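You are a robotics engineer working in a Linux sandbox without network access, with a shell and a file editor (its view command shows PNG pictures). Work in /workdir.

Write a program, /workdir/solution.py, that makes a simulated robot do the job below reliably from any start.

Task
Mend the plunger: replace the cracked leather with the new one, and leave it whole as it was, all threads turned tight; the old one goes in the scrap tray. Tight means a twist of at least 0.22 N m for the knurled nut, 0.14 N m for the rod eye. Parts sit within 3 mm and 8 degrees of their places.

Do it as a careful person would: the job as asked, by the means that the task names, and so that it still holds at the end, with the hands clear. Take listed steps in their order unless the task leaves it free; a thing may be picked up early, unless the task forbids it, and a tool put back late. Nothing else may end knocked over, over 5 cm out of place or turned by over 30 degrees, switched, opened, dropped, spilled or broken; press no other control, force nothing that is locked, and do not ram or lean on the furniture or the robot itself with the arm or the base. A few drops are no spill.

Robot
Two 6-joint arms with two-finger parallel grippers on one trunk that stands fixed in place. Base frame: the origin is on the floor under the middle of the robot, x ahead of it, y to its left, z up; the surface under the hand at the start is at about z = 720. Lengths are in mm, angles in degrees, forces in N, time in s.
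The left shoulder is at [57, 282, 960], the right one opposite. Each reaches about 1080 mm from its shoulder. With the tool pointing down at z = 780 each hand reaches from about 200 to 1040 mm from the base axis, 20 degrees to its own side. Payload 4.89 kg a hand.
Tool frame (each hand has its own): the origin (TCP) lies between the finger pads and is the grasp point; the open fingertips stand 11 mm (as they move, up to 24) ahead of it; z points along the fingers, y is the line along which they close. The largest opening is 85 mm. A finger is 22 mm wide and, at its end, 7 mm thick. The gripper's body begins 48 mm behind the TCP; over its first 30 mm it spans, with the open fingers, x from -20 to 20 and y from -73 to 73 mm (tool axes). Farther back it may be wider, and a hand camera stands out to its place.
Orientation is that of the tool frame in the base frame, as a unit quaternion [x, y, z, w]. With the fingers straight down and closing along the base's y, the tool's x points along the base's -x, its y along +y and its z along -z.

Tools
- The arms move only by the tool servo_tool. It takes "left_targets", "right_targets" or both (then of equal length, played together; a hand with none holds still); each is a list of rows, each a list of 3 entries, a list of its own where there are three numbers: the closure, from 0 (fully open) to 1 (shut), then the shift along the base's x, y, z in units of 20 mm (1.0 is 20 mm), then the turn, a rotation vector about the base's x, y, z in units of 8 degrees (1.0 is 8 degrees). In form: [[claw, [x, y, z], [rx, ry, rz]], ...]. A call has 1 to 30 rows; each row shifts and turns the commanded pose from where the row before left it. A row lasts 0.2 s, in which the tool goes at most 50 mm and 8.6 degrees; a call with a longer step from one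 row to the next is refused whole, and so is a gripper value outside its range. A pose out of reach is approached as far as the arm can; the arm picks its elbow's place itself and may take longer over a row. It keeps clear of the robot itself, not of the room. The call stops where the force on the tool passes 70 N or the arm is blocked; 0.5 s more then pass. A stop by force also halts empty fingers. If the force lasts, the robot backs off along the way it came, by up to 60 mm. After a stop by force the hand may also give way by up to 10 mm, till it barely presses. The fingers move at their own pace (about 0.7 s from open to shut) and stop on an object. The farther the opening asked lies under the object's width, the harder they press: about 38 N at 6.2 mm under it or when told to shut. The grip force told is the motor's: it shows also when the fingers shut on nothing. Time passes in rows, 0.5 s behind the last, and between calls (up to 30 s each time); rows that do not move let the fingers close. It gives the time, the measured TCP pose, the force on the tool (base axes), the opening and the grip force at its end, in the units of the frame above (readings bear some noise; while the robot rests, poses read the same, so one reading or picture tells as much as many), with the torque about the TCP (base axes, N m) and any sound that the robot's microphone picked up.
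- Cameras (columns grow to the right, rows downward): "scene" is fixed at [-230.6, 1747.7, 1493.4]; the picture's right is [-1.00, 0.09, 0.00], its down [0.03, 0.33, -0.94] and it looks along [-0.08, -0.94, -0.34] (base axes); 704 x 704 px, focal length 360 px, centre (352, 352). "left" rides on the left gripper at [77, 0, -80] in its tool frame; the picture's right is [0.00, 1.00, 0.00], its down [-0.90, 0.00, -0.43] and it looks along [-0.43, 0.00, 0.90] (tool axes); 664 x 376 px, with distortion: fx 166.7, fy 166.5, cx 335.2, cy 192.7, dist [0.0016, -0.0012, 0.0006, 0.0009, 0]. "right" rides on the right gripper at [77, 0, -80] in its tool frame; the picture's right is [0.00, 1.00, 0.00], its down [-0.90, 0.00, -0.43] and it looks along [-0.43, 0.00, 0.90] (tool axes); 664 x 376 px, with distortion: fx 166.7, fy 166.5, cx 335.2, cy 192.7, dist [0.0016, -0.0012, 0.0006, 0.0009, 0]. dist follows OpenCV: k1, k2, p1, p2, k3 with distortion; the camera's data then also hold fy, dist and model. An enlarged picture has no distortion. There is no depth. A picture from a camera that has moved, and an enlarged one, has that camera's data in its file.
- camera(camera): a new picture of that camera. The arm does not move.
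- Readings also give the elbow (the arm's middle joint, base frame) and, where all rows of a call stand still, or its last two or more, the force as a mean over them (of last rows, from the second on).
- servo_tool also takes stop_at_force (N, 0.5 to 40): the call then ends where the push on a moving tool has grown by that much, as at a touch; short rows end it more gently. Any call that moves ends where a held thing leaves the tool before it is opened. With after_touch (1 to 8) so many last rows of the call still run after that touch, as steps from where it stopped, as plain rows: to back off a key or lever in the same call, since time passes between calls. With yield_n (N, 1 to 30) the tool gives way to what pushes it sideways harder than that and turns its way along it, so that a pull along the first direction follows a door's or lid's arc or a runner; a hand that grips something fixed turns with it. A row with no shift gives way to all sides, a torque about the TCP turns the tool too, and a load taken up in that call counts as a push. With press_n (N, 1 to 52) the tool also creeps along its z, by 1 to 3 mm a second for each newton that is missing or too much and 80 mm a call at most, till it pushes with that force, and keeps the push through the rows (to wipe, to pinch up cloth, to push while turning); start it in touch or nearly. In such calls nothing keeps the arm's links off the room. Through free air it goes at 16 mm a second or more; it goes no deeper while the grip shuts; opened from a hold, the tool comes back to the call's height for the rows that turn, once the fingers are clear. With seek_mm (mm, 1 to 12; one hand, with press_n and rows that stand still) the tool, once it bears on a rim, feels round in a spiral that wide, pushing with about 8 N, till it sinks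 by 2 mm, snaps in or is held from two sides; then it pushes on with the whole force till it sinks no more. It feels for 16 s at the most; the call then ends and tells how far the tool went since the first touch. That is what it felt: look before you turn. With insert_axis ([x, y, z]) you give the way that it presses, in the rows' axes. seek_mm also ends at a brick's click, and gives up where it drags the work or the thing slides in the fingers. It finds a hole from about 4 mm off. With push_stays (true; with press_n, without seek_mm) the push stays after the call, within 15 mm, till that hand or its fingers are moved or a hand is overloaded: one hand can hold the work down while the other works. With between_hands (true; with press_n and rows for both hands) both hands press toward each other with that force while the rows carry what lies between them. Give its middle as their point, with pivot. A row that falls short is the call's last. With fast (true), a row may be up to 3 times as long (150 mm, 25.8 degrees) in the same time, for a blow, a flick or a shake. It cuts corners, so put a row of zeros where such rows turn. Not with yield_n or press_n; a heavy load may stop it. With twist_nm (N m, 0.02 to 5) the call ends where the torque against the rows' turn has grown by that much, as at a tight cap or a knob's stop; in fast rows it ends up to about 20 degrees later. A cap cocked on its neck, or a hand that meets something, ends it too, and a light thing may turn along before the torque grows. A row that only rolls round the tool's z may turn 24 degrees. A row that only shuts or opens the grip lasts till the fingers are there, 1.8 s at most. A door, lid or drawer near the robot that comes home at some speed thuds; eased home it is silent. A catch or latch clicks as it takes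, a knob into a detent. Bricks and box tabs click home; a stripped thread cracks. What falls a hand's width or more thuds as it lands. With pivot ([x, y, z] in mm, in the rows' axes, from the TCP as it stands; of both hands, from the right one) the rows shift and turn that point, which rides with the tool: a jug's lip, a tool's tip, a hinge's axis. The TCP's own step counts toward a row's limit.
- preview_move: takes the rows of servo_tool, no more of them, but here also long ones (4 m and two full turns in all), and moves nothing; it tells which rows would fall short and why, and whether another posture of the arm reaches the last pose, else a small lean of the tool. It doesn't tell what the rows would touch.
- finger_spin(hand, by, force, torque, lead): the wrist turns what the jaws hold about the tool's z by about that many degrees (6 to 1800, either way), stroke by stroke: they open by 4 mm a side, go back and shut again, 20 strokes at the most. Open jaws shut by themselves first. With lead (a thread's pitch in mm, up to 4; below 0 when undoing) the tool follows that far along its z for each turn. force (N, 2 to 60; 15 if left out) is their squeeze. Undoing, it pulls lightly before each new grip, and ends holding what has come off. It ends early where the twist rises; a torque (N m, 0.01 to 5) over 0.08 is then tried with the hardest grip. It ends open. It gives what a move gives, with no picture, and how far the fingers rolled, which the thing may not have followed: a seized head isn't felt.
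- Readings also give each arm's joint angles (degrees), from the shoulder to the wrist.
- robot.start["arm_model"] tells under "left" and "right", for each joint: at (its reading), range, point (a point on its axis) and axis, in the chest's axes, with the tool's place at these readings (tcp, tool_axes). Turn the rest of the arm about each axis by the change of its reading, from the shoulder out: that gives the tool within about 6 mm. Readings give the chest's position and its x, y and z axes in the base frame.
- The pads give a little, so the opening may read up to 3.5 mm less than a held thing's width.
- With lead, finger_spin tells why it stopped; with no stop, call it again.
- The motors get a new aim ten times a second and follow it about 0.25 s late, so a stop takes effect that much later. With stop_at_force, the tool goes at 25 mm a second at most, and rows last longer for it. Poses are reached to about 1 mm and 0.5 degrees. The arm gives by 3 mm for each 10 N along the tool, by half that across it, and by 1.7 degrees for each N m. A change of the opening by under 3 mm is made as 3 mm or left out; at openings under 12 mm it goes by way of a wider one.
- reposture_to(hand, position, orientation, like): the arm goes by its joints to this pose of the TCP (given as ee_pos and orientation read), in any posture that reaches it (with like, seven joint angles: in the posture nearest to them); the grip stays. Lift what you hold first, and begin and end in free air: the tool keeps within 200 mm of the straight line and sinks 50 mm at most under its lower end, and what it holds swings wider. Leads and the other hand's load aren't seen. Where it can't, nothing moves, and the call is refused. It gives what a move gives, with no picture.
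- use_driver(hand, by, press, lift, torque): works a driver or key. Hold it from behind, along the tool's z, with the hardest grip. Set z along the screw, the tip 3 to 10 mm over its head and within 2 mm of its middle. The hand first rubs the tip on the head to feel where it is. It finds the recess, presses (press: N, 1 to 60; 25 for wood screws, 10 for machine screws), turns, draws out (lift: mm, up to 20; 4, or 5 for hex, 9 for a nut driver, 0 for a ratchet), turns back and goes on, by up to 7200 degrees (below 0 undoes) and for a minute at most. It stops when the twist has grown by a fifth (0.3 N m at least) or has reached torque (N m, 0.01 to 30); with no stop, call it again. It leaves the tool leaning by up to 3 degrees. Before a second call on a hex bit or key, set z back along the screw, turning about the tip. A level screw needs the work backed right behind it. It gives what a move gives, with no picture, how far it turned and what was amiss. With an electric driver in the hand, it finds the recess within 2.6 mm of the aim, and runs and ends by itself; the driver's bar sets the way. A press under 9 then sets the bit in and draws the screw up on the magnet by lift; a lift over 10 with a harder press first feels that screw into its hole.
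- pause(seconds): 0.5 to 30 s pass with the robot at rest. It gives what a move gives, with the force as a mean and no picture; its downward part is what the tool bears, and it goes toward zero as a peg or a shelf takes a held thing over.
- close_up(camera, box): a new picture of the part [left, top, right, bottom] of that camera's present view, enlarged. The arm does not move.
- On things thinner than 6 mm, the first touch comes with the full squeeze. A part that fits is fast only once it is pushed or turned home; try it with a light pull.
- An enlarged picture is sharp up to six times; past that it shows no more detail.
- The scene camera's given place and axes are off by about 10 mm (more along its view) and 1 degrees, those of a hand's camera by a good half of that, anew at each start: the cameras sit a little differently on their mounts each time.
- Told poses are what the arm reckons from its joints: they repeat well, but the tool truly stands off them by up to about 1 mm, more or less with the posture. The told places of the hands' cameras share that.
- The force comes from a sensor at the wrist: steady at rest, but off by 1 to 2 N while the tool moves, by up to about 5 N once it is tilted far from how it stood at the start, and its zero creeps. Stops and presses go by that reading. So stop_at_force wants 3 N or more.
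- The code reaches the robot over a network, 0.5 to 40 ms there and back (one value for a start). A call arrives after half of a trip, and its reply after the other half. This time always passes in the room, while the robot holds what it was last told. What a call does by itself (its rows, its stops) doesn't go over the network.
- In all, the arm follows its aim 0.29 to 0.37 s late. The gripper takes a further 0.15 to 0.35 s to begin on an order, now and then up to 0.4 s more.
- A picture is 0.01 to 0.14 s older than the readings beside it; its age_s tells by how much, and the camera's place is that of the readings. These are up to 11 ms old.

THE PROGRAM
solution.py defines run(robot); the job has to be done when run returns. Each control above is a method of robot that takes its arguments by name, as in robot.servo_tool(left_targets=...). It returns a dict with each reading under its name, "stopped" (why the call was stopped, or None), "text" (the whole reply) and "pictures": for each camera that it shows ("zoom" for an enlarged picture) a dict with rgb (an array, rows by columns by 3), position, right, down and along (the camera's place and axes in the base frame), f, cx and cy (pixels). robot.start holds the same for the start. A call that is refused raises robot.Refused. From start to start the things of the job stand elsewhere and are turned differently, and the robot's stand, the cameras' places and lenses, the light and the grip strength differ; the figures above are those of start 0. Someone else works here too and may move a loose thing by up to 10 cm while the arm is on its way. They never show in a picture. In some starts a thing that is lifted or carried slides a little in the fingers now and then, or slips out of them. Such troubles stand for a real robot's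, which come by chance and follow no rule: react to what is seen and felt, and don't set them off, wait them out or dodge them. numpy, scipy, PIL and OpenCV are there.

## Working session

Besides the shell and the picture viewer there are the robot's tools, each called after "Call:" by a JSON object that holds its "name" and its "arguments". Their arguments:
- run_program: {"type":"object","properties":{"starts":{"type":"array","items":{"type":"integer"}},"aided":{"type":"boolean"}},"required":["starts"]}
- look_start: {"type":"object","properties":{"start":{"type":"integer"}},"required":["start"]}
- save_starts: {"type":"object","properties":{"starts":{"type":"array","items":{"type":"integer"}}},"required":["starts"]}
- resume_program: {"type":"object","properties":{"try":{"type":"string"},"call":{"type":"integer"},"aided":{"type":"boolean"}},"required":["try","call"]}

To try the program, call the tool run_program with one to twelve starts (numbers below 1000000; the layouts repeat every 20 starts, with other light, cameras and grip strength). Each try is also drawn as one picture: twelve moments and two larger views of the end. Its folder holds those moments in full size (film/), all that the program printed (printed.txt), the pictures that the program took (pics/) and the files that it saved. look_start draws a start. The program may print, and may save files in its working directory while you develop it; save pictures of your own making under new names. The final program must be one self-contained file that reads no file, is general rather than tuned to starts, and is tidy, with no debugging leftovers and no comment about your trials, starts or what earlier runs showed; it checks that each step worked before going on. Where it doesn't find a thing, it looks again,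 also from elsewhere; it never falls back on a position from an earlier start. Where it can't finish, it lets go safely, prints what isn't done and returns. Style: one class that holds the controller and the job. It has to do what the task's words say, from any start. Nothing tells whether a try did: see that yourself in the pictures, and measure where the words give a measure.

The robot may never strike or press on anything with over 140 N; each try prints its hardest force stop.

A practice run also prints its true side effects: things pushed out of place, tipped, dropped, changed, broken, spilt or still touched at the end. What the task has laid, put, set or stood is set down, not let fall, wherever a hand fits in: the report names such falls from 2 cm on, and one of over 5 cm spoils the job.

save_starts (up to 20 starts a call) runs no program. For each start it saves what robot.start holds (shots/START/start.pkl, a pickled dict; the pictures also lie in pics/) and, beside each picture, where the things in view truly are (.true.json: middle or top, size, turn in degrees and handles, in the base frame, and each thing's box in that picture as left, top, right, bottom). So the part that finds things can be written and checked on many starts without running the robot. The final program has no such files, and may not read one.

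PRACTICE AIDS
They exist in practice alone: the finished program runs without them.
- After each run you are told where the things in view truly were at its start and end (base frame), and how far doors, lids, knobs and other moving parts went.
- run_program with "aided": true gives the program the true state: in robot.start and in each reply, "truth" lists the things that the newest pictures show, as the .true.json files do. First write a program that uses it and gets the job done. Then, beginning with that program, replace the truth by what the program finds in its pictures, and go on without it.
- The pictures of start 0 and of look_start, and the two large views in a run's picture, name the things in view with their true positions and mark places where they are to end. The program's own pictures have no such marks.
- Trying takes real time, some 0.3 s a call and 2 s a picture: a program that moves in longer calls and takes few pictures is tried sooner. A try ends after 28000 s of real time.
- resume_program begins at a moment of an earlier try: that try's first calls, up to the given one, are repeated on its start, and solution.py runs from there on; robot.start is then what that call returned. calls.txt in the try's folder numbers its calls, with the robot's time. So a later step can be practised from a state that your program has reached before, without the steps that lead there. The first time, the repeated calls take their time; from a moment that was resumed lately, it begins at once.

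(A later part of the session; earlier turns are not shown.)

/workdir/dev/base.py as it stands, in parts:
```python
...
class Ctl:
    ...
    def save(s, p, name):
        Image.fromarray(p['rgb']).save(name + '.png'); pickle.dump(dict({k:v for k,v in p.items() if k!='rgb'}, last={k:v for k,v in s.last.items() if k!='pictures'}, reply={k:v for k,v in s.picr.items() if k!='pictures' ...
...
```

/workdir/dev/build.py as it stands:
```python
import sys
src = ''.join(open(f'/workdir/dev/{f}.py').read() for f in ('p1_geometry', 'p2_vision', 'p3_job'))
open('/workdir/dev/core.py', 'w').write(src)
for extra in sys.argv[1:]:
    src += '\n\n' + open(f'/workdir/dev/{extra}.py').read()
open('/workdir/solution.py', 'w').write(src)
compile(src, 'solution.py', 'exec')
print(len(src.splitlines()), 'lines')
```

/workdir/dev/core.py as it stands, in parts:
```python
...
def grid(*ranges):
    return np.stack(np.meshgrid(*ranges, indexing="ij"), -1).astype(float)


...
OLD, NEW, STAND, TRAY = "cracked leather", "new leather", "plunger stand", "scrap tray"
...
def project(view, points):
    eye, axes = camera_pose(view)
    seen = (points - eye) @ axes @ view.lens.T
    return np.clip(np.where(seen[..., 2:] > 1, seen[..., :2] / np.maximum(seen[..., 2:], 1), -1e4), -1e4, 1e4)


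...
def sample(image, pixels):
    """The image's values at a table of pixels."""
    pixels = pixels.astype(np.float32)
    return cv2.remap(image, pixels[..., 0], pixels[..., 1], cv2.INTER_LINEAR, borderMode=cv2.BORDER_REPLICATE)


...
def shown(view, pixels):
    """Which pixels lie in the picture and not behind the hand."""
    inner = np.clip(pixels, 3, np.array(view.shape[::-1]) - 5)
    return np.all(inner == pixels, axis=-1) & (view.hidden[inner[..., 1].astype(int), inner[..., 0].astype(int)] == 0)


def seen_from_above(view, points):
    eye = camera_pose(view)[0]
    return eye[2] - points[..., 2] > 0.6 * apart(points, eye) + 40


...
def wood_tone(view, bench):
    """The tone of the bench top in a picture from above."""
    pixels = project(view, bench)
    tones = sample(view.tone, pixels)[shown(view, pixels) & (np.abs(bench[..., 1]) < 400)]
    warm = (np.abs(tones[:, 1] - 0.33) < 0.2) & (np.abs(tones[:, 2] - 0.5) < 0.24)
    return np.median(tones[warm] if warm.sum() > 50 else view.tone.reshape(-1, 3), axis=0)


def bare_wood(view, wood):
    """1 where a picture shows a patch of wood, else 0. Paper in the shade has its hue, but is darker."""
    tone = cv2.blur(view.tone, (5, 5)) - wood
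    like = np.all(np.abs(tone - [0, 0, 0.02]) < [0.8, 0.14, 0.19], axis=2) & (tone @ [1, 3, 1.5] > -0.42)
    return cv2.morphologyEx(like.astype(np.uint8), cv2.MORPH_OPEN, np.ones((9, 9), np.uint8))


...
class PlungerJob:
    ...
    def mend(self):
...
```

```bash
cd /workdir && cat > dev/maps.py <<'EOF'
import pickle as _pk
class Maps(Dev):
    k = 0
    def note_empty(self, view):
        super().note_empty(view)
        Maps.k += 1
        rgb = np.clip(np.exp(view.log) - 12, 0, 255)
        _pk.dump(dict(log=view.log.astype(np.float16), lens=view.lens, eye=view.told_eye, axes=view.told_axes, mount=view.mount.copy(), hidden=np.packbits(view.hidden), side=self.arm.side,
                      t=self.state.get("t"), things={n: (t.place, t.axes) for n, t in self.things.items()}, truth=dict(self.truth)), open("view_%03d.pkl" % Maps.k, "wb"))
        log("VIEW", Maps.k)
    def destination(self, name, goal):
        r = super().destination(name, goal); log("DEST", name, goal, _f(r)); return r
    def bring(self, name, goal):
        if name == OLD: raise RuntimeError("enough")
        return super().bring(name, goal)
def run(robot):
    job = Maps(robot)
    try: job.mend()
    except Exception: _tb.print_exc(file=_sys.stdout)
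    log("END")
EOF
python3 dev/build.py hooks maps
```

```text
1469 lines
```

Call:
{"name": "run_program", "arguments": {"starts": [5914,5303,443,454,7014,7103,5101,5608], "aided": true}}

```text
start 5914: the program ran to its end; ended at 365 s after 198 calls; force stops 0; side effects: none; picture: runs/028_start5914/film.png
truly, at the start (base frame, mm): new leather middle [665.0, 286.0, 740.0], turned 81.0 degrees; follower ring middle [750.0, 70.0, 794.0], turned 90.0 degrees; valve disc middle [750.0, 70.0, 829.0], turned 90.0 degrees; valve weight middle [750.0, 70.0, 844.0], turned 90.0 degrees; knurled nut middle [750.0, 70.0, 816.0], turned 90.0 degrees; rod eye middle [750.0, 70.0, 887.0], turned 90.0 degrees; cracked leather middle [750.0, 70.0, 785.0], turned 90.0 degrees; scrap tin top [670.0, -252.0, 724.0], turned 68.0 degrees; pump leaflet middle [490.0, 390.0, 853.0], turned 90.0 degrees
truly, at the end (base frame, mm): new leather middle [665.0, 286.0, 740.0], turned 81.0 degrees; follower ring middle [529.0, -89.0, 735.0], turned 86.0 degrees; valve disc middle [511.0, 31.0, 726.0], turned 91.0 degrees; valve weight middle [610.0, -29.0, 729.0], turned 90.0 degrees; knurled nut middle [709.0, -89.0, 727.0], turned -130.0 degrees; rod eye middle [609.0, 71.0, 745.0], turned 0.0 degrees; cracked leather middle [750.0, 70.0, 785.0], turned 90.0 degrees; scrap tin top [670.0, -252.0, 724.0], turned 68.0 degrees; pump leaflet middle [444.0, 382.0, 853.0], turned 76.0 degrees
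Trying again: the follower ring does not go down to its place.
Giving up: enough. Not done: cracked leather to the scrap tray; new leather to the rod; follower ring to the rod; knurled nut to the rod; valve disc to the rod; valve weight to the rod; rod eye to the rod; cracked leather to the scrap tray

start 5303: the program ran to its end; ended at 339 s after 190 calls; force stops 0; side effects: none; picture: runs/028_start5303/film.png
truly, at the start (base frame, mm): new leather middle [712.0, 278.0, 740.0], turned 85.0 degrees; follower ring middle [750.0, 70.0, 794.0], turned 90.0 degrees; valve disc middle [750.0, 70.0, 829.0], turned 90.0 degrees; valve weight middle [750.0, 70.0, 844.0], turned 90.0 degrees; knurled nut middle [750.0, 70.0, 816.0], turned 90.0 degrees; rod eye middle [750.0, 70.0, 887.0], turned 90.0 degrees; cracked leather middle [750.0, 70.0, 785.0], turned 90.0 degrees; scrap tin top [658.0, -307.0, 724.0], turned 70.0 degrees; pump leaflet middle [503.0, 374.0, 853.0], turned 89.0 degrees; scrap tray middle [658.0, -307.0, 732.0], turned 70.0 degrees
truly, at the end (base frame, mm): new leather middle [712.0, 278.0, 740.0], turned 85.0 degrees; follower ring middle [530.0, -90.0, 735.0], turned 88.0 degrees; valve disc middle [510.0, 30.0, 726.0], turned 91.0 degrees; valve weight middle [610.0, -30.0, 729.0], turned 91.0 degrees; knurled nut middle [690.0, -90.0, 727.0], turned -132.0 degrees; rod eye middle [610.0, 70.0, 745.0], turned 0.0 degrees; cracked leather middle [750.0, 69.0, 785.0], turned 90.0 degrees; scrap tin top [658.0, -307.0, 724.0], turned 70.0 degrees; pump leaflet middle [503.0, 374.0, 853.0], turned 89.0 degrees
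Giving up: enough. Not done: cracked leather to the scrap tray; new leather to the rod; follower ring to the rod; knurled nut to the rod; valve disc to the rod; valve weight to the rod; rod eye to the rod; cracked leather to the scrap tray

start 443: the program ran to its end; ended at 347 s after 192 calls; force stops 0; side effects: none; picture: runs/028_start443/film.png
truly, at the start (base frame, mm): new leather middle [712.0, 278.0, 740.0], turned 85.0 degrees; follower ring middle [750.0, 70.0, 794.0], turned 90.0 degrees; valve disc middle [750.0, 70.0, 829.0], turned 90.0 degrees; valve weight middle [750.0, 70.0, 844.0], turned 90.0 degrees; knurled nut middle [750.0, 70.0, 816.0], turned 90.0 degrees; rod eye middle [750.0, 70.0, 887.0], turned 90.0 degrees; cracked leather middle [750.0, 70.0, 785.0], turned 90.0 degrees; scrap tin top [658.0, -307.0, 724.0], turned 70.0 degrees; pump leaflet middle [503.0, 374.0, 853.0], turned 89.0 degrees; scrap tray middle [658.0, -307.0, 732.0], turned 70.0 degrees; leather board middle [712.0, 278.0, 725.0], turned 85.0 degrees
truly, at the end (base frame, mm): new leather middle [712.0, 278.0, 740.0], turned 85.0 degrees; follower ring middle [509.0, -70.0, 735.0], turned 87.0 degrees; valve disc middle [510.0, 50.0, 726.0], turned 90.0 degrees; valve weight middle [610.0, -30.0, 729.0], turned 90.0 degrees; knurled nut middle [710.0, -49.0, 727.0], turned 137.0 degrees; rod eye middle [610.0, 71.0, 745.0], turned 0.0 degrees; cracked leather middle [750.0, 70.0, 785.0], turned 90.0 degrees; scrap tin top [658.0, -307.0, 724.0], turned 70.0 degrees; pump leaflet middle [503.0, 374.0, 853.0], turned 89.0 degrees
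truly, parts that move: cream market box lid flap turns from 90 (shut) to 0 (open) degrees: 0 at the start, 0 to 0 on the way, 0 at the end
Trying again: the knurled nut slipped out of the fingers.
Giving up: enough. Not done: cracked leather to the scrap tray; new leather to the rod; follower ring to the rod; knurled nut to the rod; valve disc to the rod; valve weight to the rod; rod eye to the rod; cracked leather to the scrap tray

start 454: the program ran to its end; ended at 335 s after 190 calls; force stops 0; side effects: none; picture: runs/028_start454/film.png
truly, at the start (base frame, mm): new leather middle [665.0, 286.0, 740.0], turned 81.0 degrees; follower ring middle [750.0, 70.0, 794.0], turned 90.0 degrees; valve disc middle [750.0, 70.0, 829.0], turned 90.0 degrees; valve weight middle [750.0, 70.0, 844.0], turned 90.0 degrees; knurled nut middle [750.0, 70.0, 816.0], turned 90.0 degrees; rod eye middle [750.0, 70.0, 887.0], turned 90.0 degrees; cracked leather middle [750.0, 70.0, 785.0], turned 90.0 degrees; scrap tin top [670.0, -251.0, 724.0], turned 68.0 degrees; pump leaflet middle [490.0, 390.0, 853.0], turned 90.0 degrees; scrap tray middle [670.0, -251.0, 732.0], turned 68.0 degrees
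truly, at the end (base frame, mm): new leather middle [665.0, 286.0, 740.0], turned 81.0 degrees; follower ring middle [530.0, -89.0, 735.0], turned 90.0 degrees; valve disc middle [510.0, 30.0, 726.0], turned 90.0 degrees; valve weight middle [610.0, -30.0, 729.0], turned 90.0 degrees; knurled nut middle [710.0, -89.0, 727.0], turned -131.0 degrees; rod eye middle [609.0, 71.0, 745.0], turned 0.0 degrees; cracked leather middle [750.0, 70.0, 785.0], turned 90.0 degrees; scrap tin top [670.0, -251.0, 724.0], turned 68.0 degrees; pump leaflet middle [490.0, 390.0, 853.0], turned 90.0 degrees
Giving up: enough. Not done: cracked leather to the scrap tray; new leather to the rod; follower ring to the rod; knurled nut to the rod; valve disc to the rod; valve weight to the rod; rod eye to the rod; cracked leather to the scrap tray

start 7014: the program ran to its end; ended at 337 s after 192 calls; force stops 0; side effects: none; picture: runs/028_start7014/film.png
truly, at the start (base frame, mm): new leather middle [665.0, 286.0, 740.0], turned 81.0 degrees; follower ring middle [750.0, 70.0, 794.0], turned 90.0 degrees; valve disc middle [750.0, 70.0, 829.0], turned 90.0 degrees; valve weight middle [750.0, 70.0, 844.0], turned 90.0 degrees; knurled nut middle [750.0, 70.0, 816.0], turned 90.0 degrees; rod eye middle [750.0, 70.0, 887.0], turned 90.0 degrees; cracked leather middle [750.0, 70.0, 785.0], turned 90.0 degrees; scrap tin top [670.0, -252.0, 724.0], turned 68.0 degrees; pump leaflet middle [490.0, 390.0, 853.0], turned 90.0 degrees; leather board middle [665.0, 286.0, 725.0], turned 81.0 degrees; scrap tray middle [670.0, -252.0, 732.0], turned 68.0 degrees
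truly, at the end (base frame, mm): new leather middle [665.0, 286.0, 740.0], turned 81.0 degrees; follower ring middle [511.0, -91.0, 735.0], turned 93.0 degrees; valve disc middle [510.0, 30.0, 726.0], turned 90.0 degrees; valve weight middle [610.0, -30.0, 729.0], turned 95.0 degrees; knurled nut middle [710.0, -91.0, 727.0], turned -139.0 degrees; rod eye middle [610.0, 69.0, 745.0], turned 180.0 degrees; cracked leather middle [750.0, 70.0, 785.0], turned 90.0 degrees; scrap tin top [670.0, -252.0, 724.0], turned 68.0 degrees; pump leaflet middle [490.0, 390.0, 853.0], turned 90.0 degrees
Giving up: enough. Not done: cracked leather to the scrap tray; new leather to the rod; follower ring to the rod; knurled nut to the rod; valve disc to the rod; valve weight to the rod; rod eye to the rod; cracked leather to the scrap tray

start 7103: the program ran to its end; ended at 353 s after 191 calls; force stops 0; side effects: none; picture: runs/028_start7103/film.png
truly, at the start (base frame, mm): new leather middle [712.0, 278.0, 740.0], turned 85.0 degrees; follower ring middle [750.0, 70.0, 794.0], turned 90.0 degrees; valve disc middle [750.0, 70.0, 829.0], turned 90.0 degrees; valve weight middle [750.0, 70.0, 844.0], turned 90.0 degrees; knurled nut middle [750.0, 70.0, 816.0], turned 90.0 degrees; rod eye middle [750.0, 70.0, 887.0], turned 90.0 degrees; cracked leather middle [750.0, 70.0, 785.0], turned 90.0 degrees; scrap tin top [658.0, -307.0, 724.0], turned 70.0 degrees; pump leaflet middle [503.0, 374.0, 853.0], turned 89.0 degrees; scrap tray middle [658.0, -307.0, 732.0], turned 70.0 degrees; leather board middle [712.0, 278.0, 725.0], turned 85.0 degrees
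truly, at the end (base frame, mm): new leather middle [712.0, 278.0, 740.0], turned 85.0 degrees; follower ring middle [530.0, -90.0, 735.0], turned 95.0 degrees; valve disc middle [510.0, 30.0, 726.0], turned 85.0 degrees; valve weight middle [610.0, -30.0, 729.0], turned 89.0 degrees; knurled nut middle [710.0, -84.0, 727.0], turned -112.0 degrees; rod eye middle [610.0, 70.0, 745.0], turned 0.0 degrees; cracked leather middle [750.0, 70.0, 785.0], turned 90.0 degrees; scrap tin top [658.0, -307.0, 724.0], turned 70.0 degrees; pump leaflet middle [503.0, 374.0, 853.0], turned 89.0 degrees
Trying again: the knurled nut slipped out of the fingers.
Giving up: enough. Not done: cracked leather to the scrap tray; new leather to the rod; follower ring to the rod; knurled nut to the rod; valve disc to the rod; valve weight to the rod; rod eye to the rod; cracked leather to the scrap tray

start 5101: the program ran to its end; ended at 340 s after 185 calls; force stops 0; side effects: none; picture: runs/028_start5101/film.png
truly, at the start (base frame, mm): new leather middle [756.0, -300.0, 740.0], turned -105.0 degrees; follower ring middle [700.0, -70.0, 794.0], turned -90.0 degrees; valve disc middle [700.0, -70.0, 829.0], turned -90.0 degrees; valve weight middle [700.0, -70.0, 844.0], turned -90.0 degrees; knurled nut middle [700.0, -70.0, 816.0], turned -90.0 degrees; rod eye middle [700.0, -70.0, 887.0], turned -90.0 degrees; cracked leather middle [700.0, -70.0, 785.0], turned -90.0 degrees; scrap tin top [795.0, 274.0, 724.0], turned -111.0 degrees
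truly, at the end (base frame, mm): new leather middle [756.0, -300.0, 740.0], turned -105.0 degrees; follower ring middle [660.0, 89.0, 735.0], turned -93.0 degrees; valve disc middle [560.0, 30.0, 726.0], turned -89.0 degrees; valve weight middle [560.0, -171.0, 729.0], turned -90.0 degrees; knurled nut middle [460.0, -50.0, 727.0], turned 77.0 degrees; rod eye middle [560.0, -70.0, 745.0], turned -180.0 degrees; cracked leather middle [700.0, -70.0, 785.0], turned -90.0 degrees; scrap tin top [795.0, 274.0, 724.0], turned -111.0 degrees
Giving up: enough. Not done: cracked leather to the scrap tray; new leather to the rod; follower ring to the rod; knurled nut to the rod; valve disc to the rod; valve weight to the rod; rod eye to the rod; cracked leather to the scrap tray

start 5608: the program ran to its end; ended at 351 s after 187 calls; force stops 0; side effects: none; picture: runs/028_start5608/film.png
truly, at the start (base frame, mm): new leather middle [727.0, -262.0, 740.0], turned -65.0 degrees; follower ring middle [700.0, -70.0, 794.0], turned -90.0 degrees; valve disc middle [700.0, -70.0, 829.0], turned -90.0 degrees; valve weight middle [700.0, -70.0, 844.0], turned -90.0 degrees; knurled nut middle [700.0, -70.0, 816.0], turned -90.0 degrees; rod eye middle [700.0, -70.0, 887.0], turned -90.0 degrees; cracked leather middle [700.0, -70.0, 785.0], turned -90.0 degrees; scrap tin top [730.0, 280.0, 724.0], turned -101.0 degrees; scrap tray middle [730.0, 280.0, 732.0], turned -101.0 degrees
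truly, at the end (base frame, mm): new leather middle [727.0, -262.0, 740.0], turned -65.0 degrees; follower ring middle [660.0, 90.0, 735.0], turned -91.0 degrees; valve disc middle [560.0, 30.0, 726.0], turned -89.0 degrees; valve weight middle [560.0, -170.0, 729.0], turned -90.0 degrees; knurled nut middle [461.0, -50.0, 727.0], turned 78.0 degrees; rod eye middle [560.0, -70.0, 745.0], turned -180.0 degrees; cracked leather middle [700.0, -70.0, 785.0], turned -90.0 degrees; scrap tin top [730.0, 280.0, 724.0], turned -101.0 degrees
Giving up: enough. Not done: cracked leather to the scrap tray; new leather to the rod; follower ring to the rod; knurled nut to the rod; valve disc to the rod; valve weight to the rod; rod eye to the rod; cracked leather to the scrap tray
```

```bash
cd /workdir && python3 dev/build.py >/dev/null; ls runs/028_start5914 | head -80 | tr '\n' ' '; grep -n "VIEW\|DEST\|PLAN\|TROUBLE" runs/028_start5914/log.txt | cut -c1-200; 
cat > dev/mapdev.py <<'EOF'
import pickle, glob, sys, numpy as np, cv2
sys.path.insert(0, '/workdir/dev')
import core as C
from types import SimpleNamespace
def load(run):
    out = []
    for f in sorted(glob.glob(f'/workdir/runs/{run}/view_*.pkl')):
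        d = pickle.load(open(f, 'rb')); log = d['log'].astype(np.float32)
        v = SimpleNamespace(log=log, tone=np.dstack([log.mean(2), log[..., 0] - log[..., 1], log[..., 1] - log[..., 2]]), shape=log.shape[:2],
            hidden=np.unpackbits(d['hidden'])[:log.shape[0] * log.shape[1]].reshape(log.shape[:2]), lens=d['lens'], mount=d['mount'], told_axes=d['axes'], told_eye=d['eye'])
        v.d = d; out.append(v)
    return out
def rgb(v): return np.clip(np.exp(v.log) - 12, 0, 255).astype(np.uint8)
space = C.grid(*(steps[2::5] for steps in C.SPACE_RANGES))
EOF
cat > dev/t20.py <<'EOF'
import sys; sys.path.insert(0, '/workdir/dev')
from mapdev import *
from PIL import Image
run = sys.argv[1]; V = load(run); tiles = []
empty = np.zeros(space.shape[:3], bool)
for k, v in enumerate(V):
    wood = C.wood_tone(v, space[:, :, 0]); m = C.bare_wood(v, wood)
    px = C.project(v, space.reshape(-1, space.shape[2], 3))
    w = (C.sample(m, px) > 0) & C.shown(v, px)
    empty |= w.reshape(empty.shape) & C.seen_from_above(v, space)
    im = rgb(v).copy(); im[m > 0] = im[m > 0] * 0.5 + np.array([0, 100, 100]); im[v.hidden > 0] //= 2
    solid = np.logical_and.accumulate(~empty, axis=2); h = solid.sum(2)
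    hm = cv2.applyColorMap(np.uint8(h * 17), cv2.COLORMAP_JET)[::-1, ::-1, ::-1]
    hm = cv2.resize(hm, (hm.shape[1] * 9, 376), interpolation=cv2.INTER_NEAREST)
    cv2.putText(im, f'{k+1} t={v.d["t"]}', (5, 20), 0, .6, (255, 255, 0), 2)
    tiles.append(np.hstack([im, hm]))
a, b = int(sys.argv[2]), int(sys.argv[3])
Image.fromarray(np.vstack(tiles[a:b])).save('/tmp/map.png'); print(len(tiles))
EOF
python3 dev/t20.py 028_start5914 0 5
```

```text
calls.txt film film.png log.txt ov_001_guess_stand.jpg ov_002_calibrate_stand.jpg ov_003_calibrate_stand.jpg ov_004_calibrate_stand.jpg ov_005_calibrate_stand.jpg ov_006_calibrate_stand.jpg ov_007_calibrate_stand.jpg ov_008_calibrate_stand.jpg ov_009_calibrate_stand.jpg ov_010_calibrate_stand.jpg ov_011_calibrate_stand.jpg ov_012_calibrate_stand.jpg ov_013_calibrate_stand.jpg ov_014_calibrate_stand.jpg ov_015_calibrate_stand.jpg ov_016_calibrate_stand.jpg ov_017_calibrate_stand.jpg ov_018_calibrate_stand.jpg ov_019_calibrate_stand.jpg ov_020_calibrate_stand.jpg ov_021_calibrate_stand.jpg ov_022_guess_tray.jpg ov_023_guess_leather.jpg ov_024_guess_leather.jpg ov_025_guess_leather.jpg ov_026_guess_leather.jpg ov_027_guess_leather.jpg ov_028_guess_leather.jpg ov_029_guess_stand.jpg ov_030_guess_eye.jpg ov_031_guess_stand.jpg ov_032_guess_eye.jpg ov_033_guess_stand.jpg ov_034_guess_weight.jpg ov_035_guess_stand.jpg ov_036_guess_weight.jpg ov_037_guess_stand.jpg ov_038_guess_disc.jpg ov_039_guess_stand.jpg ov_040_guess_disc.jpg ov_041_guess_stand.jpg ov_042_guess_nut.jpg ov_043_guess_stand.jpg ov_044_guess_nut.jpg ov_045_guess_stand.jpg ov_046_guess_ring.jpg ov_047_guess_stand.jpg ov_048_guess_ring.jpg pics printed.txt solution.py view_001.pkl view_002.pkl view_003.pkl view_004.pkl view_005.pkl view_006.pkl view_007.pkl view_008.pkl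 view_009.pkl view_010.pkl view_011.pkl view_012.pkl view_013.pkl view_014.pkl view_015.pkl view_016.pkl 1:   0.0 VIEW 1
2:   0.0 VIEW 2
4:   1.4 VIEW 3
7:   5.4 VIEW 4
9:   9.1 VIEW 5
13:  18.2 VIEW 6
15:  22.1 VIEW 7
22:  26.8 VIEW 8
24:  26.8 VIEW 9
30:  36.6 VIEW 10
33:  41.7 VIEW 11
38:  46.7 VIEW 12
39:  46.7 DEST rod eye bench [609.4, 70.7, 720.0]
40:  46.7 PLAN rod eye bench ('right', [-0.04, -90.72, 0.0, 0.0]) cpu 0.1
81: 133.3 DEST rod eye bench [609.4, 70.7, 720.0]
94: 152.5 VIEW 13
95: 152.5 DEST valve weight bench [609.4, -29.3, 720.0]
96: 152.5 PLAN valve weight bench ('right', [0.6, -0.45, 0.0, 0.0]) cpu 0.4
105: 164.4 DEST valve weight bench [609.4, -29.3, 720.0]
118: 181.6 VIEW 14
119: 181.6 DEST valve disc bench [509.4, 30.7, 720.0]
120: 181.6 PLAN valve disc bench ('right', [0.13, -0.78, 0.0, 0.0]) cpu 0.3
128: 193.5 DEST valve disc bench [509.4, 30.7, 720.0]
141: 210.5 VIEW 15
142: 210.5 DEST knurled nut bench [709.4, -89.3, 720.0]
143: 210.5 PLAN knurled nut bench ('right', [0.68, -120.79, 0.0, 0.0]) cpu 0.2
185: 304.3 DEST knurled nut bench [709.4, -89.3, 720.0]
199: 324.5 VIEW 16
200: 324.5 DEST follower ring bench [469.4, 130.7, 720.0]
201: 324.5 PLAN follower ring bench ('right', [0.74, 3.62, -35.0, -35.0]) cpu 0.6
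210: 340.6 DEST follower ring bench [469.4, 130.7, 720.0]
216: 348.2 TROUBLE the follower ring does not go down to its place [('follower ring', [470.0, 131.0, 793.0], 3)]
218: 349.5 DEST follower ring bench [529.4, -89.3, 720.0]
16
```

View /tmp/map.png

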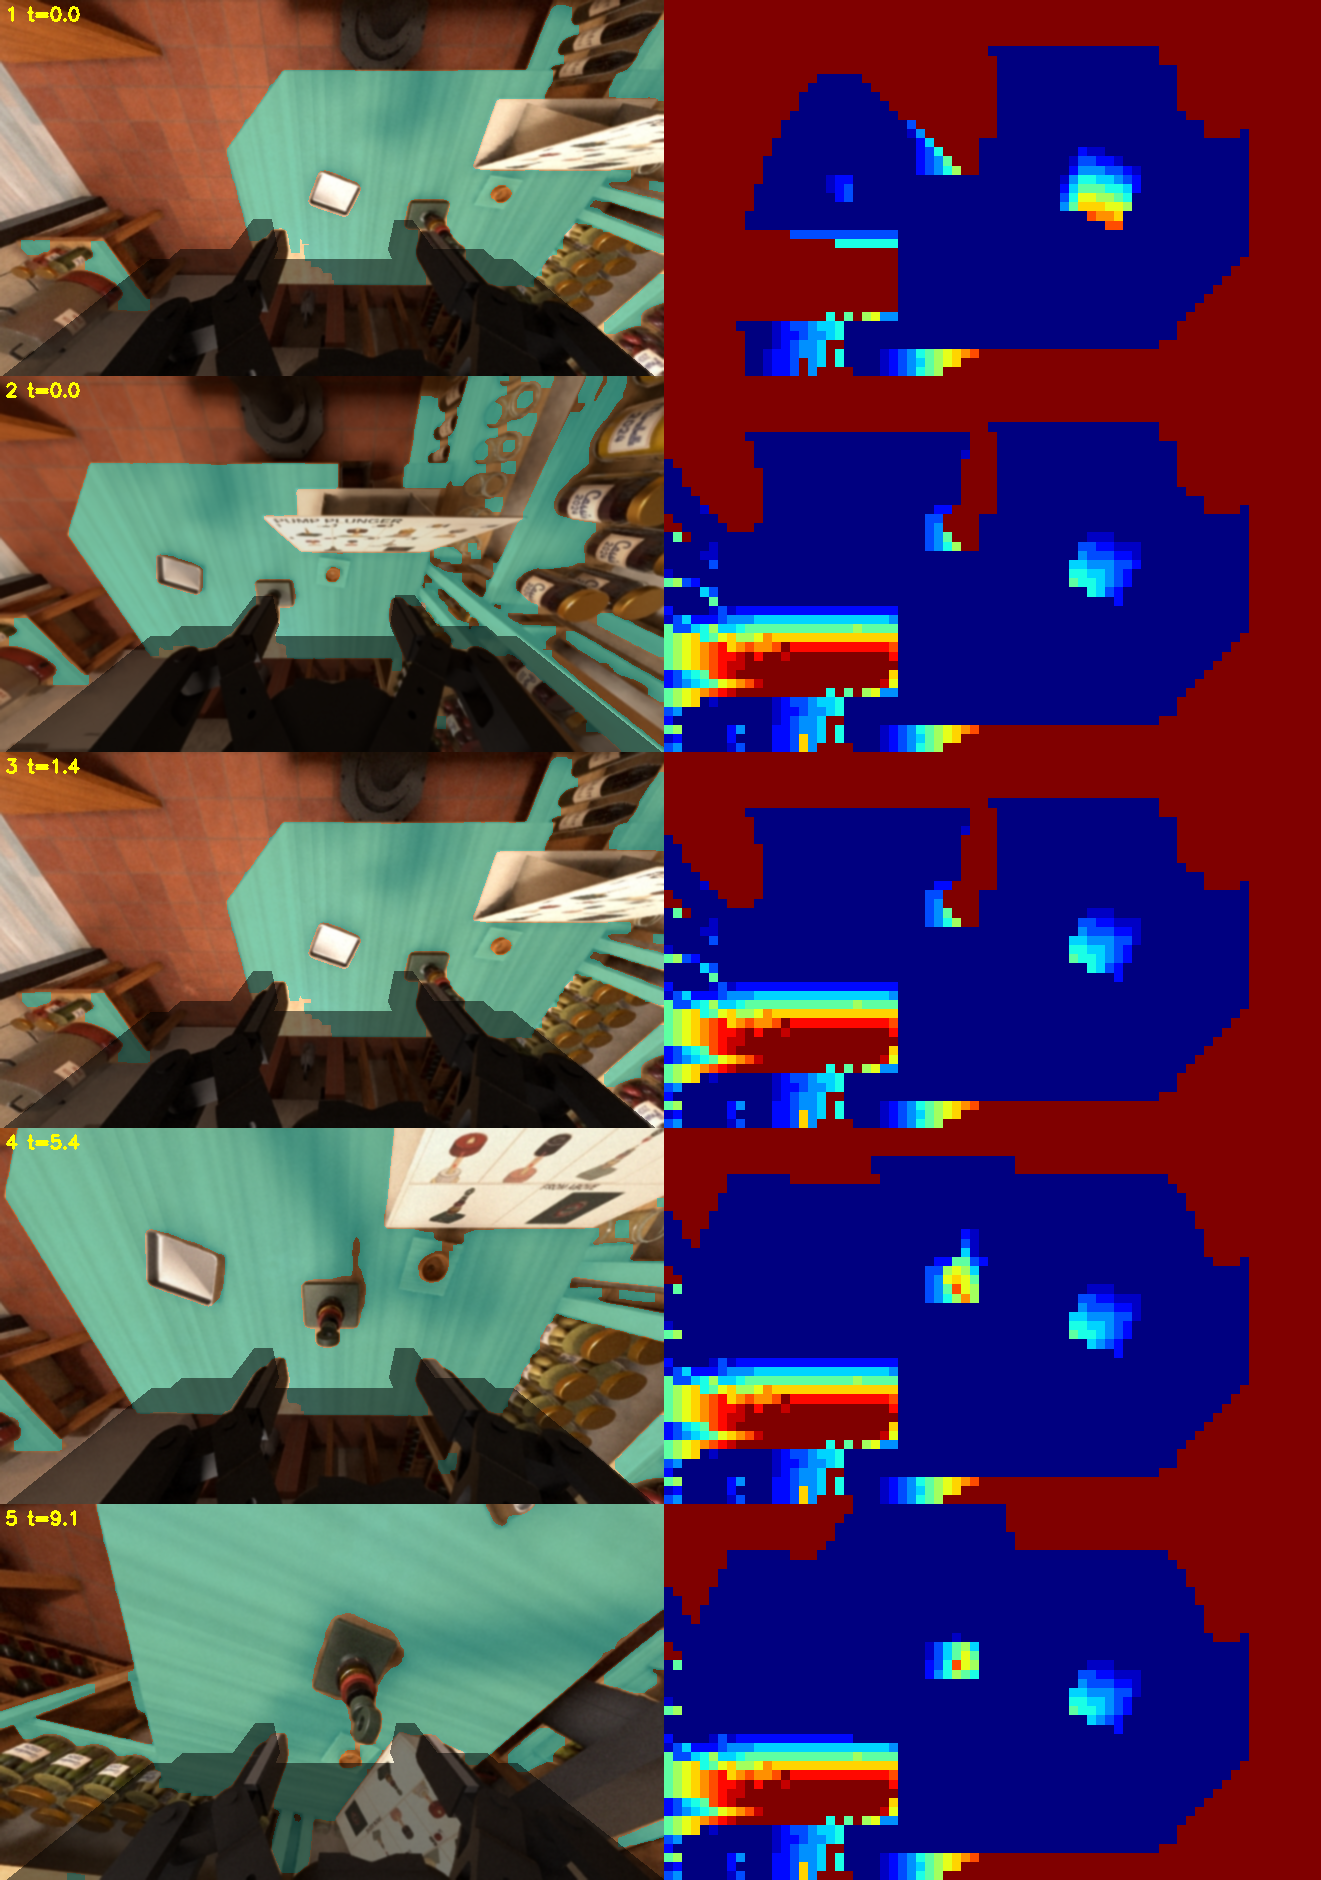

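```bash
cd /workdir && python3 dev/t20.py 028_start5914 5 11 && cp /tmp/map.png /tmp/map1.png && python3 dev/t20.py 028_start5914 11 16
```

```text
16
16
```

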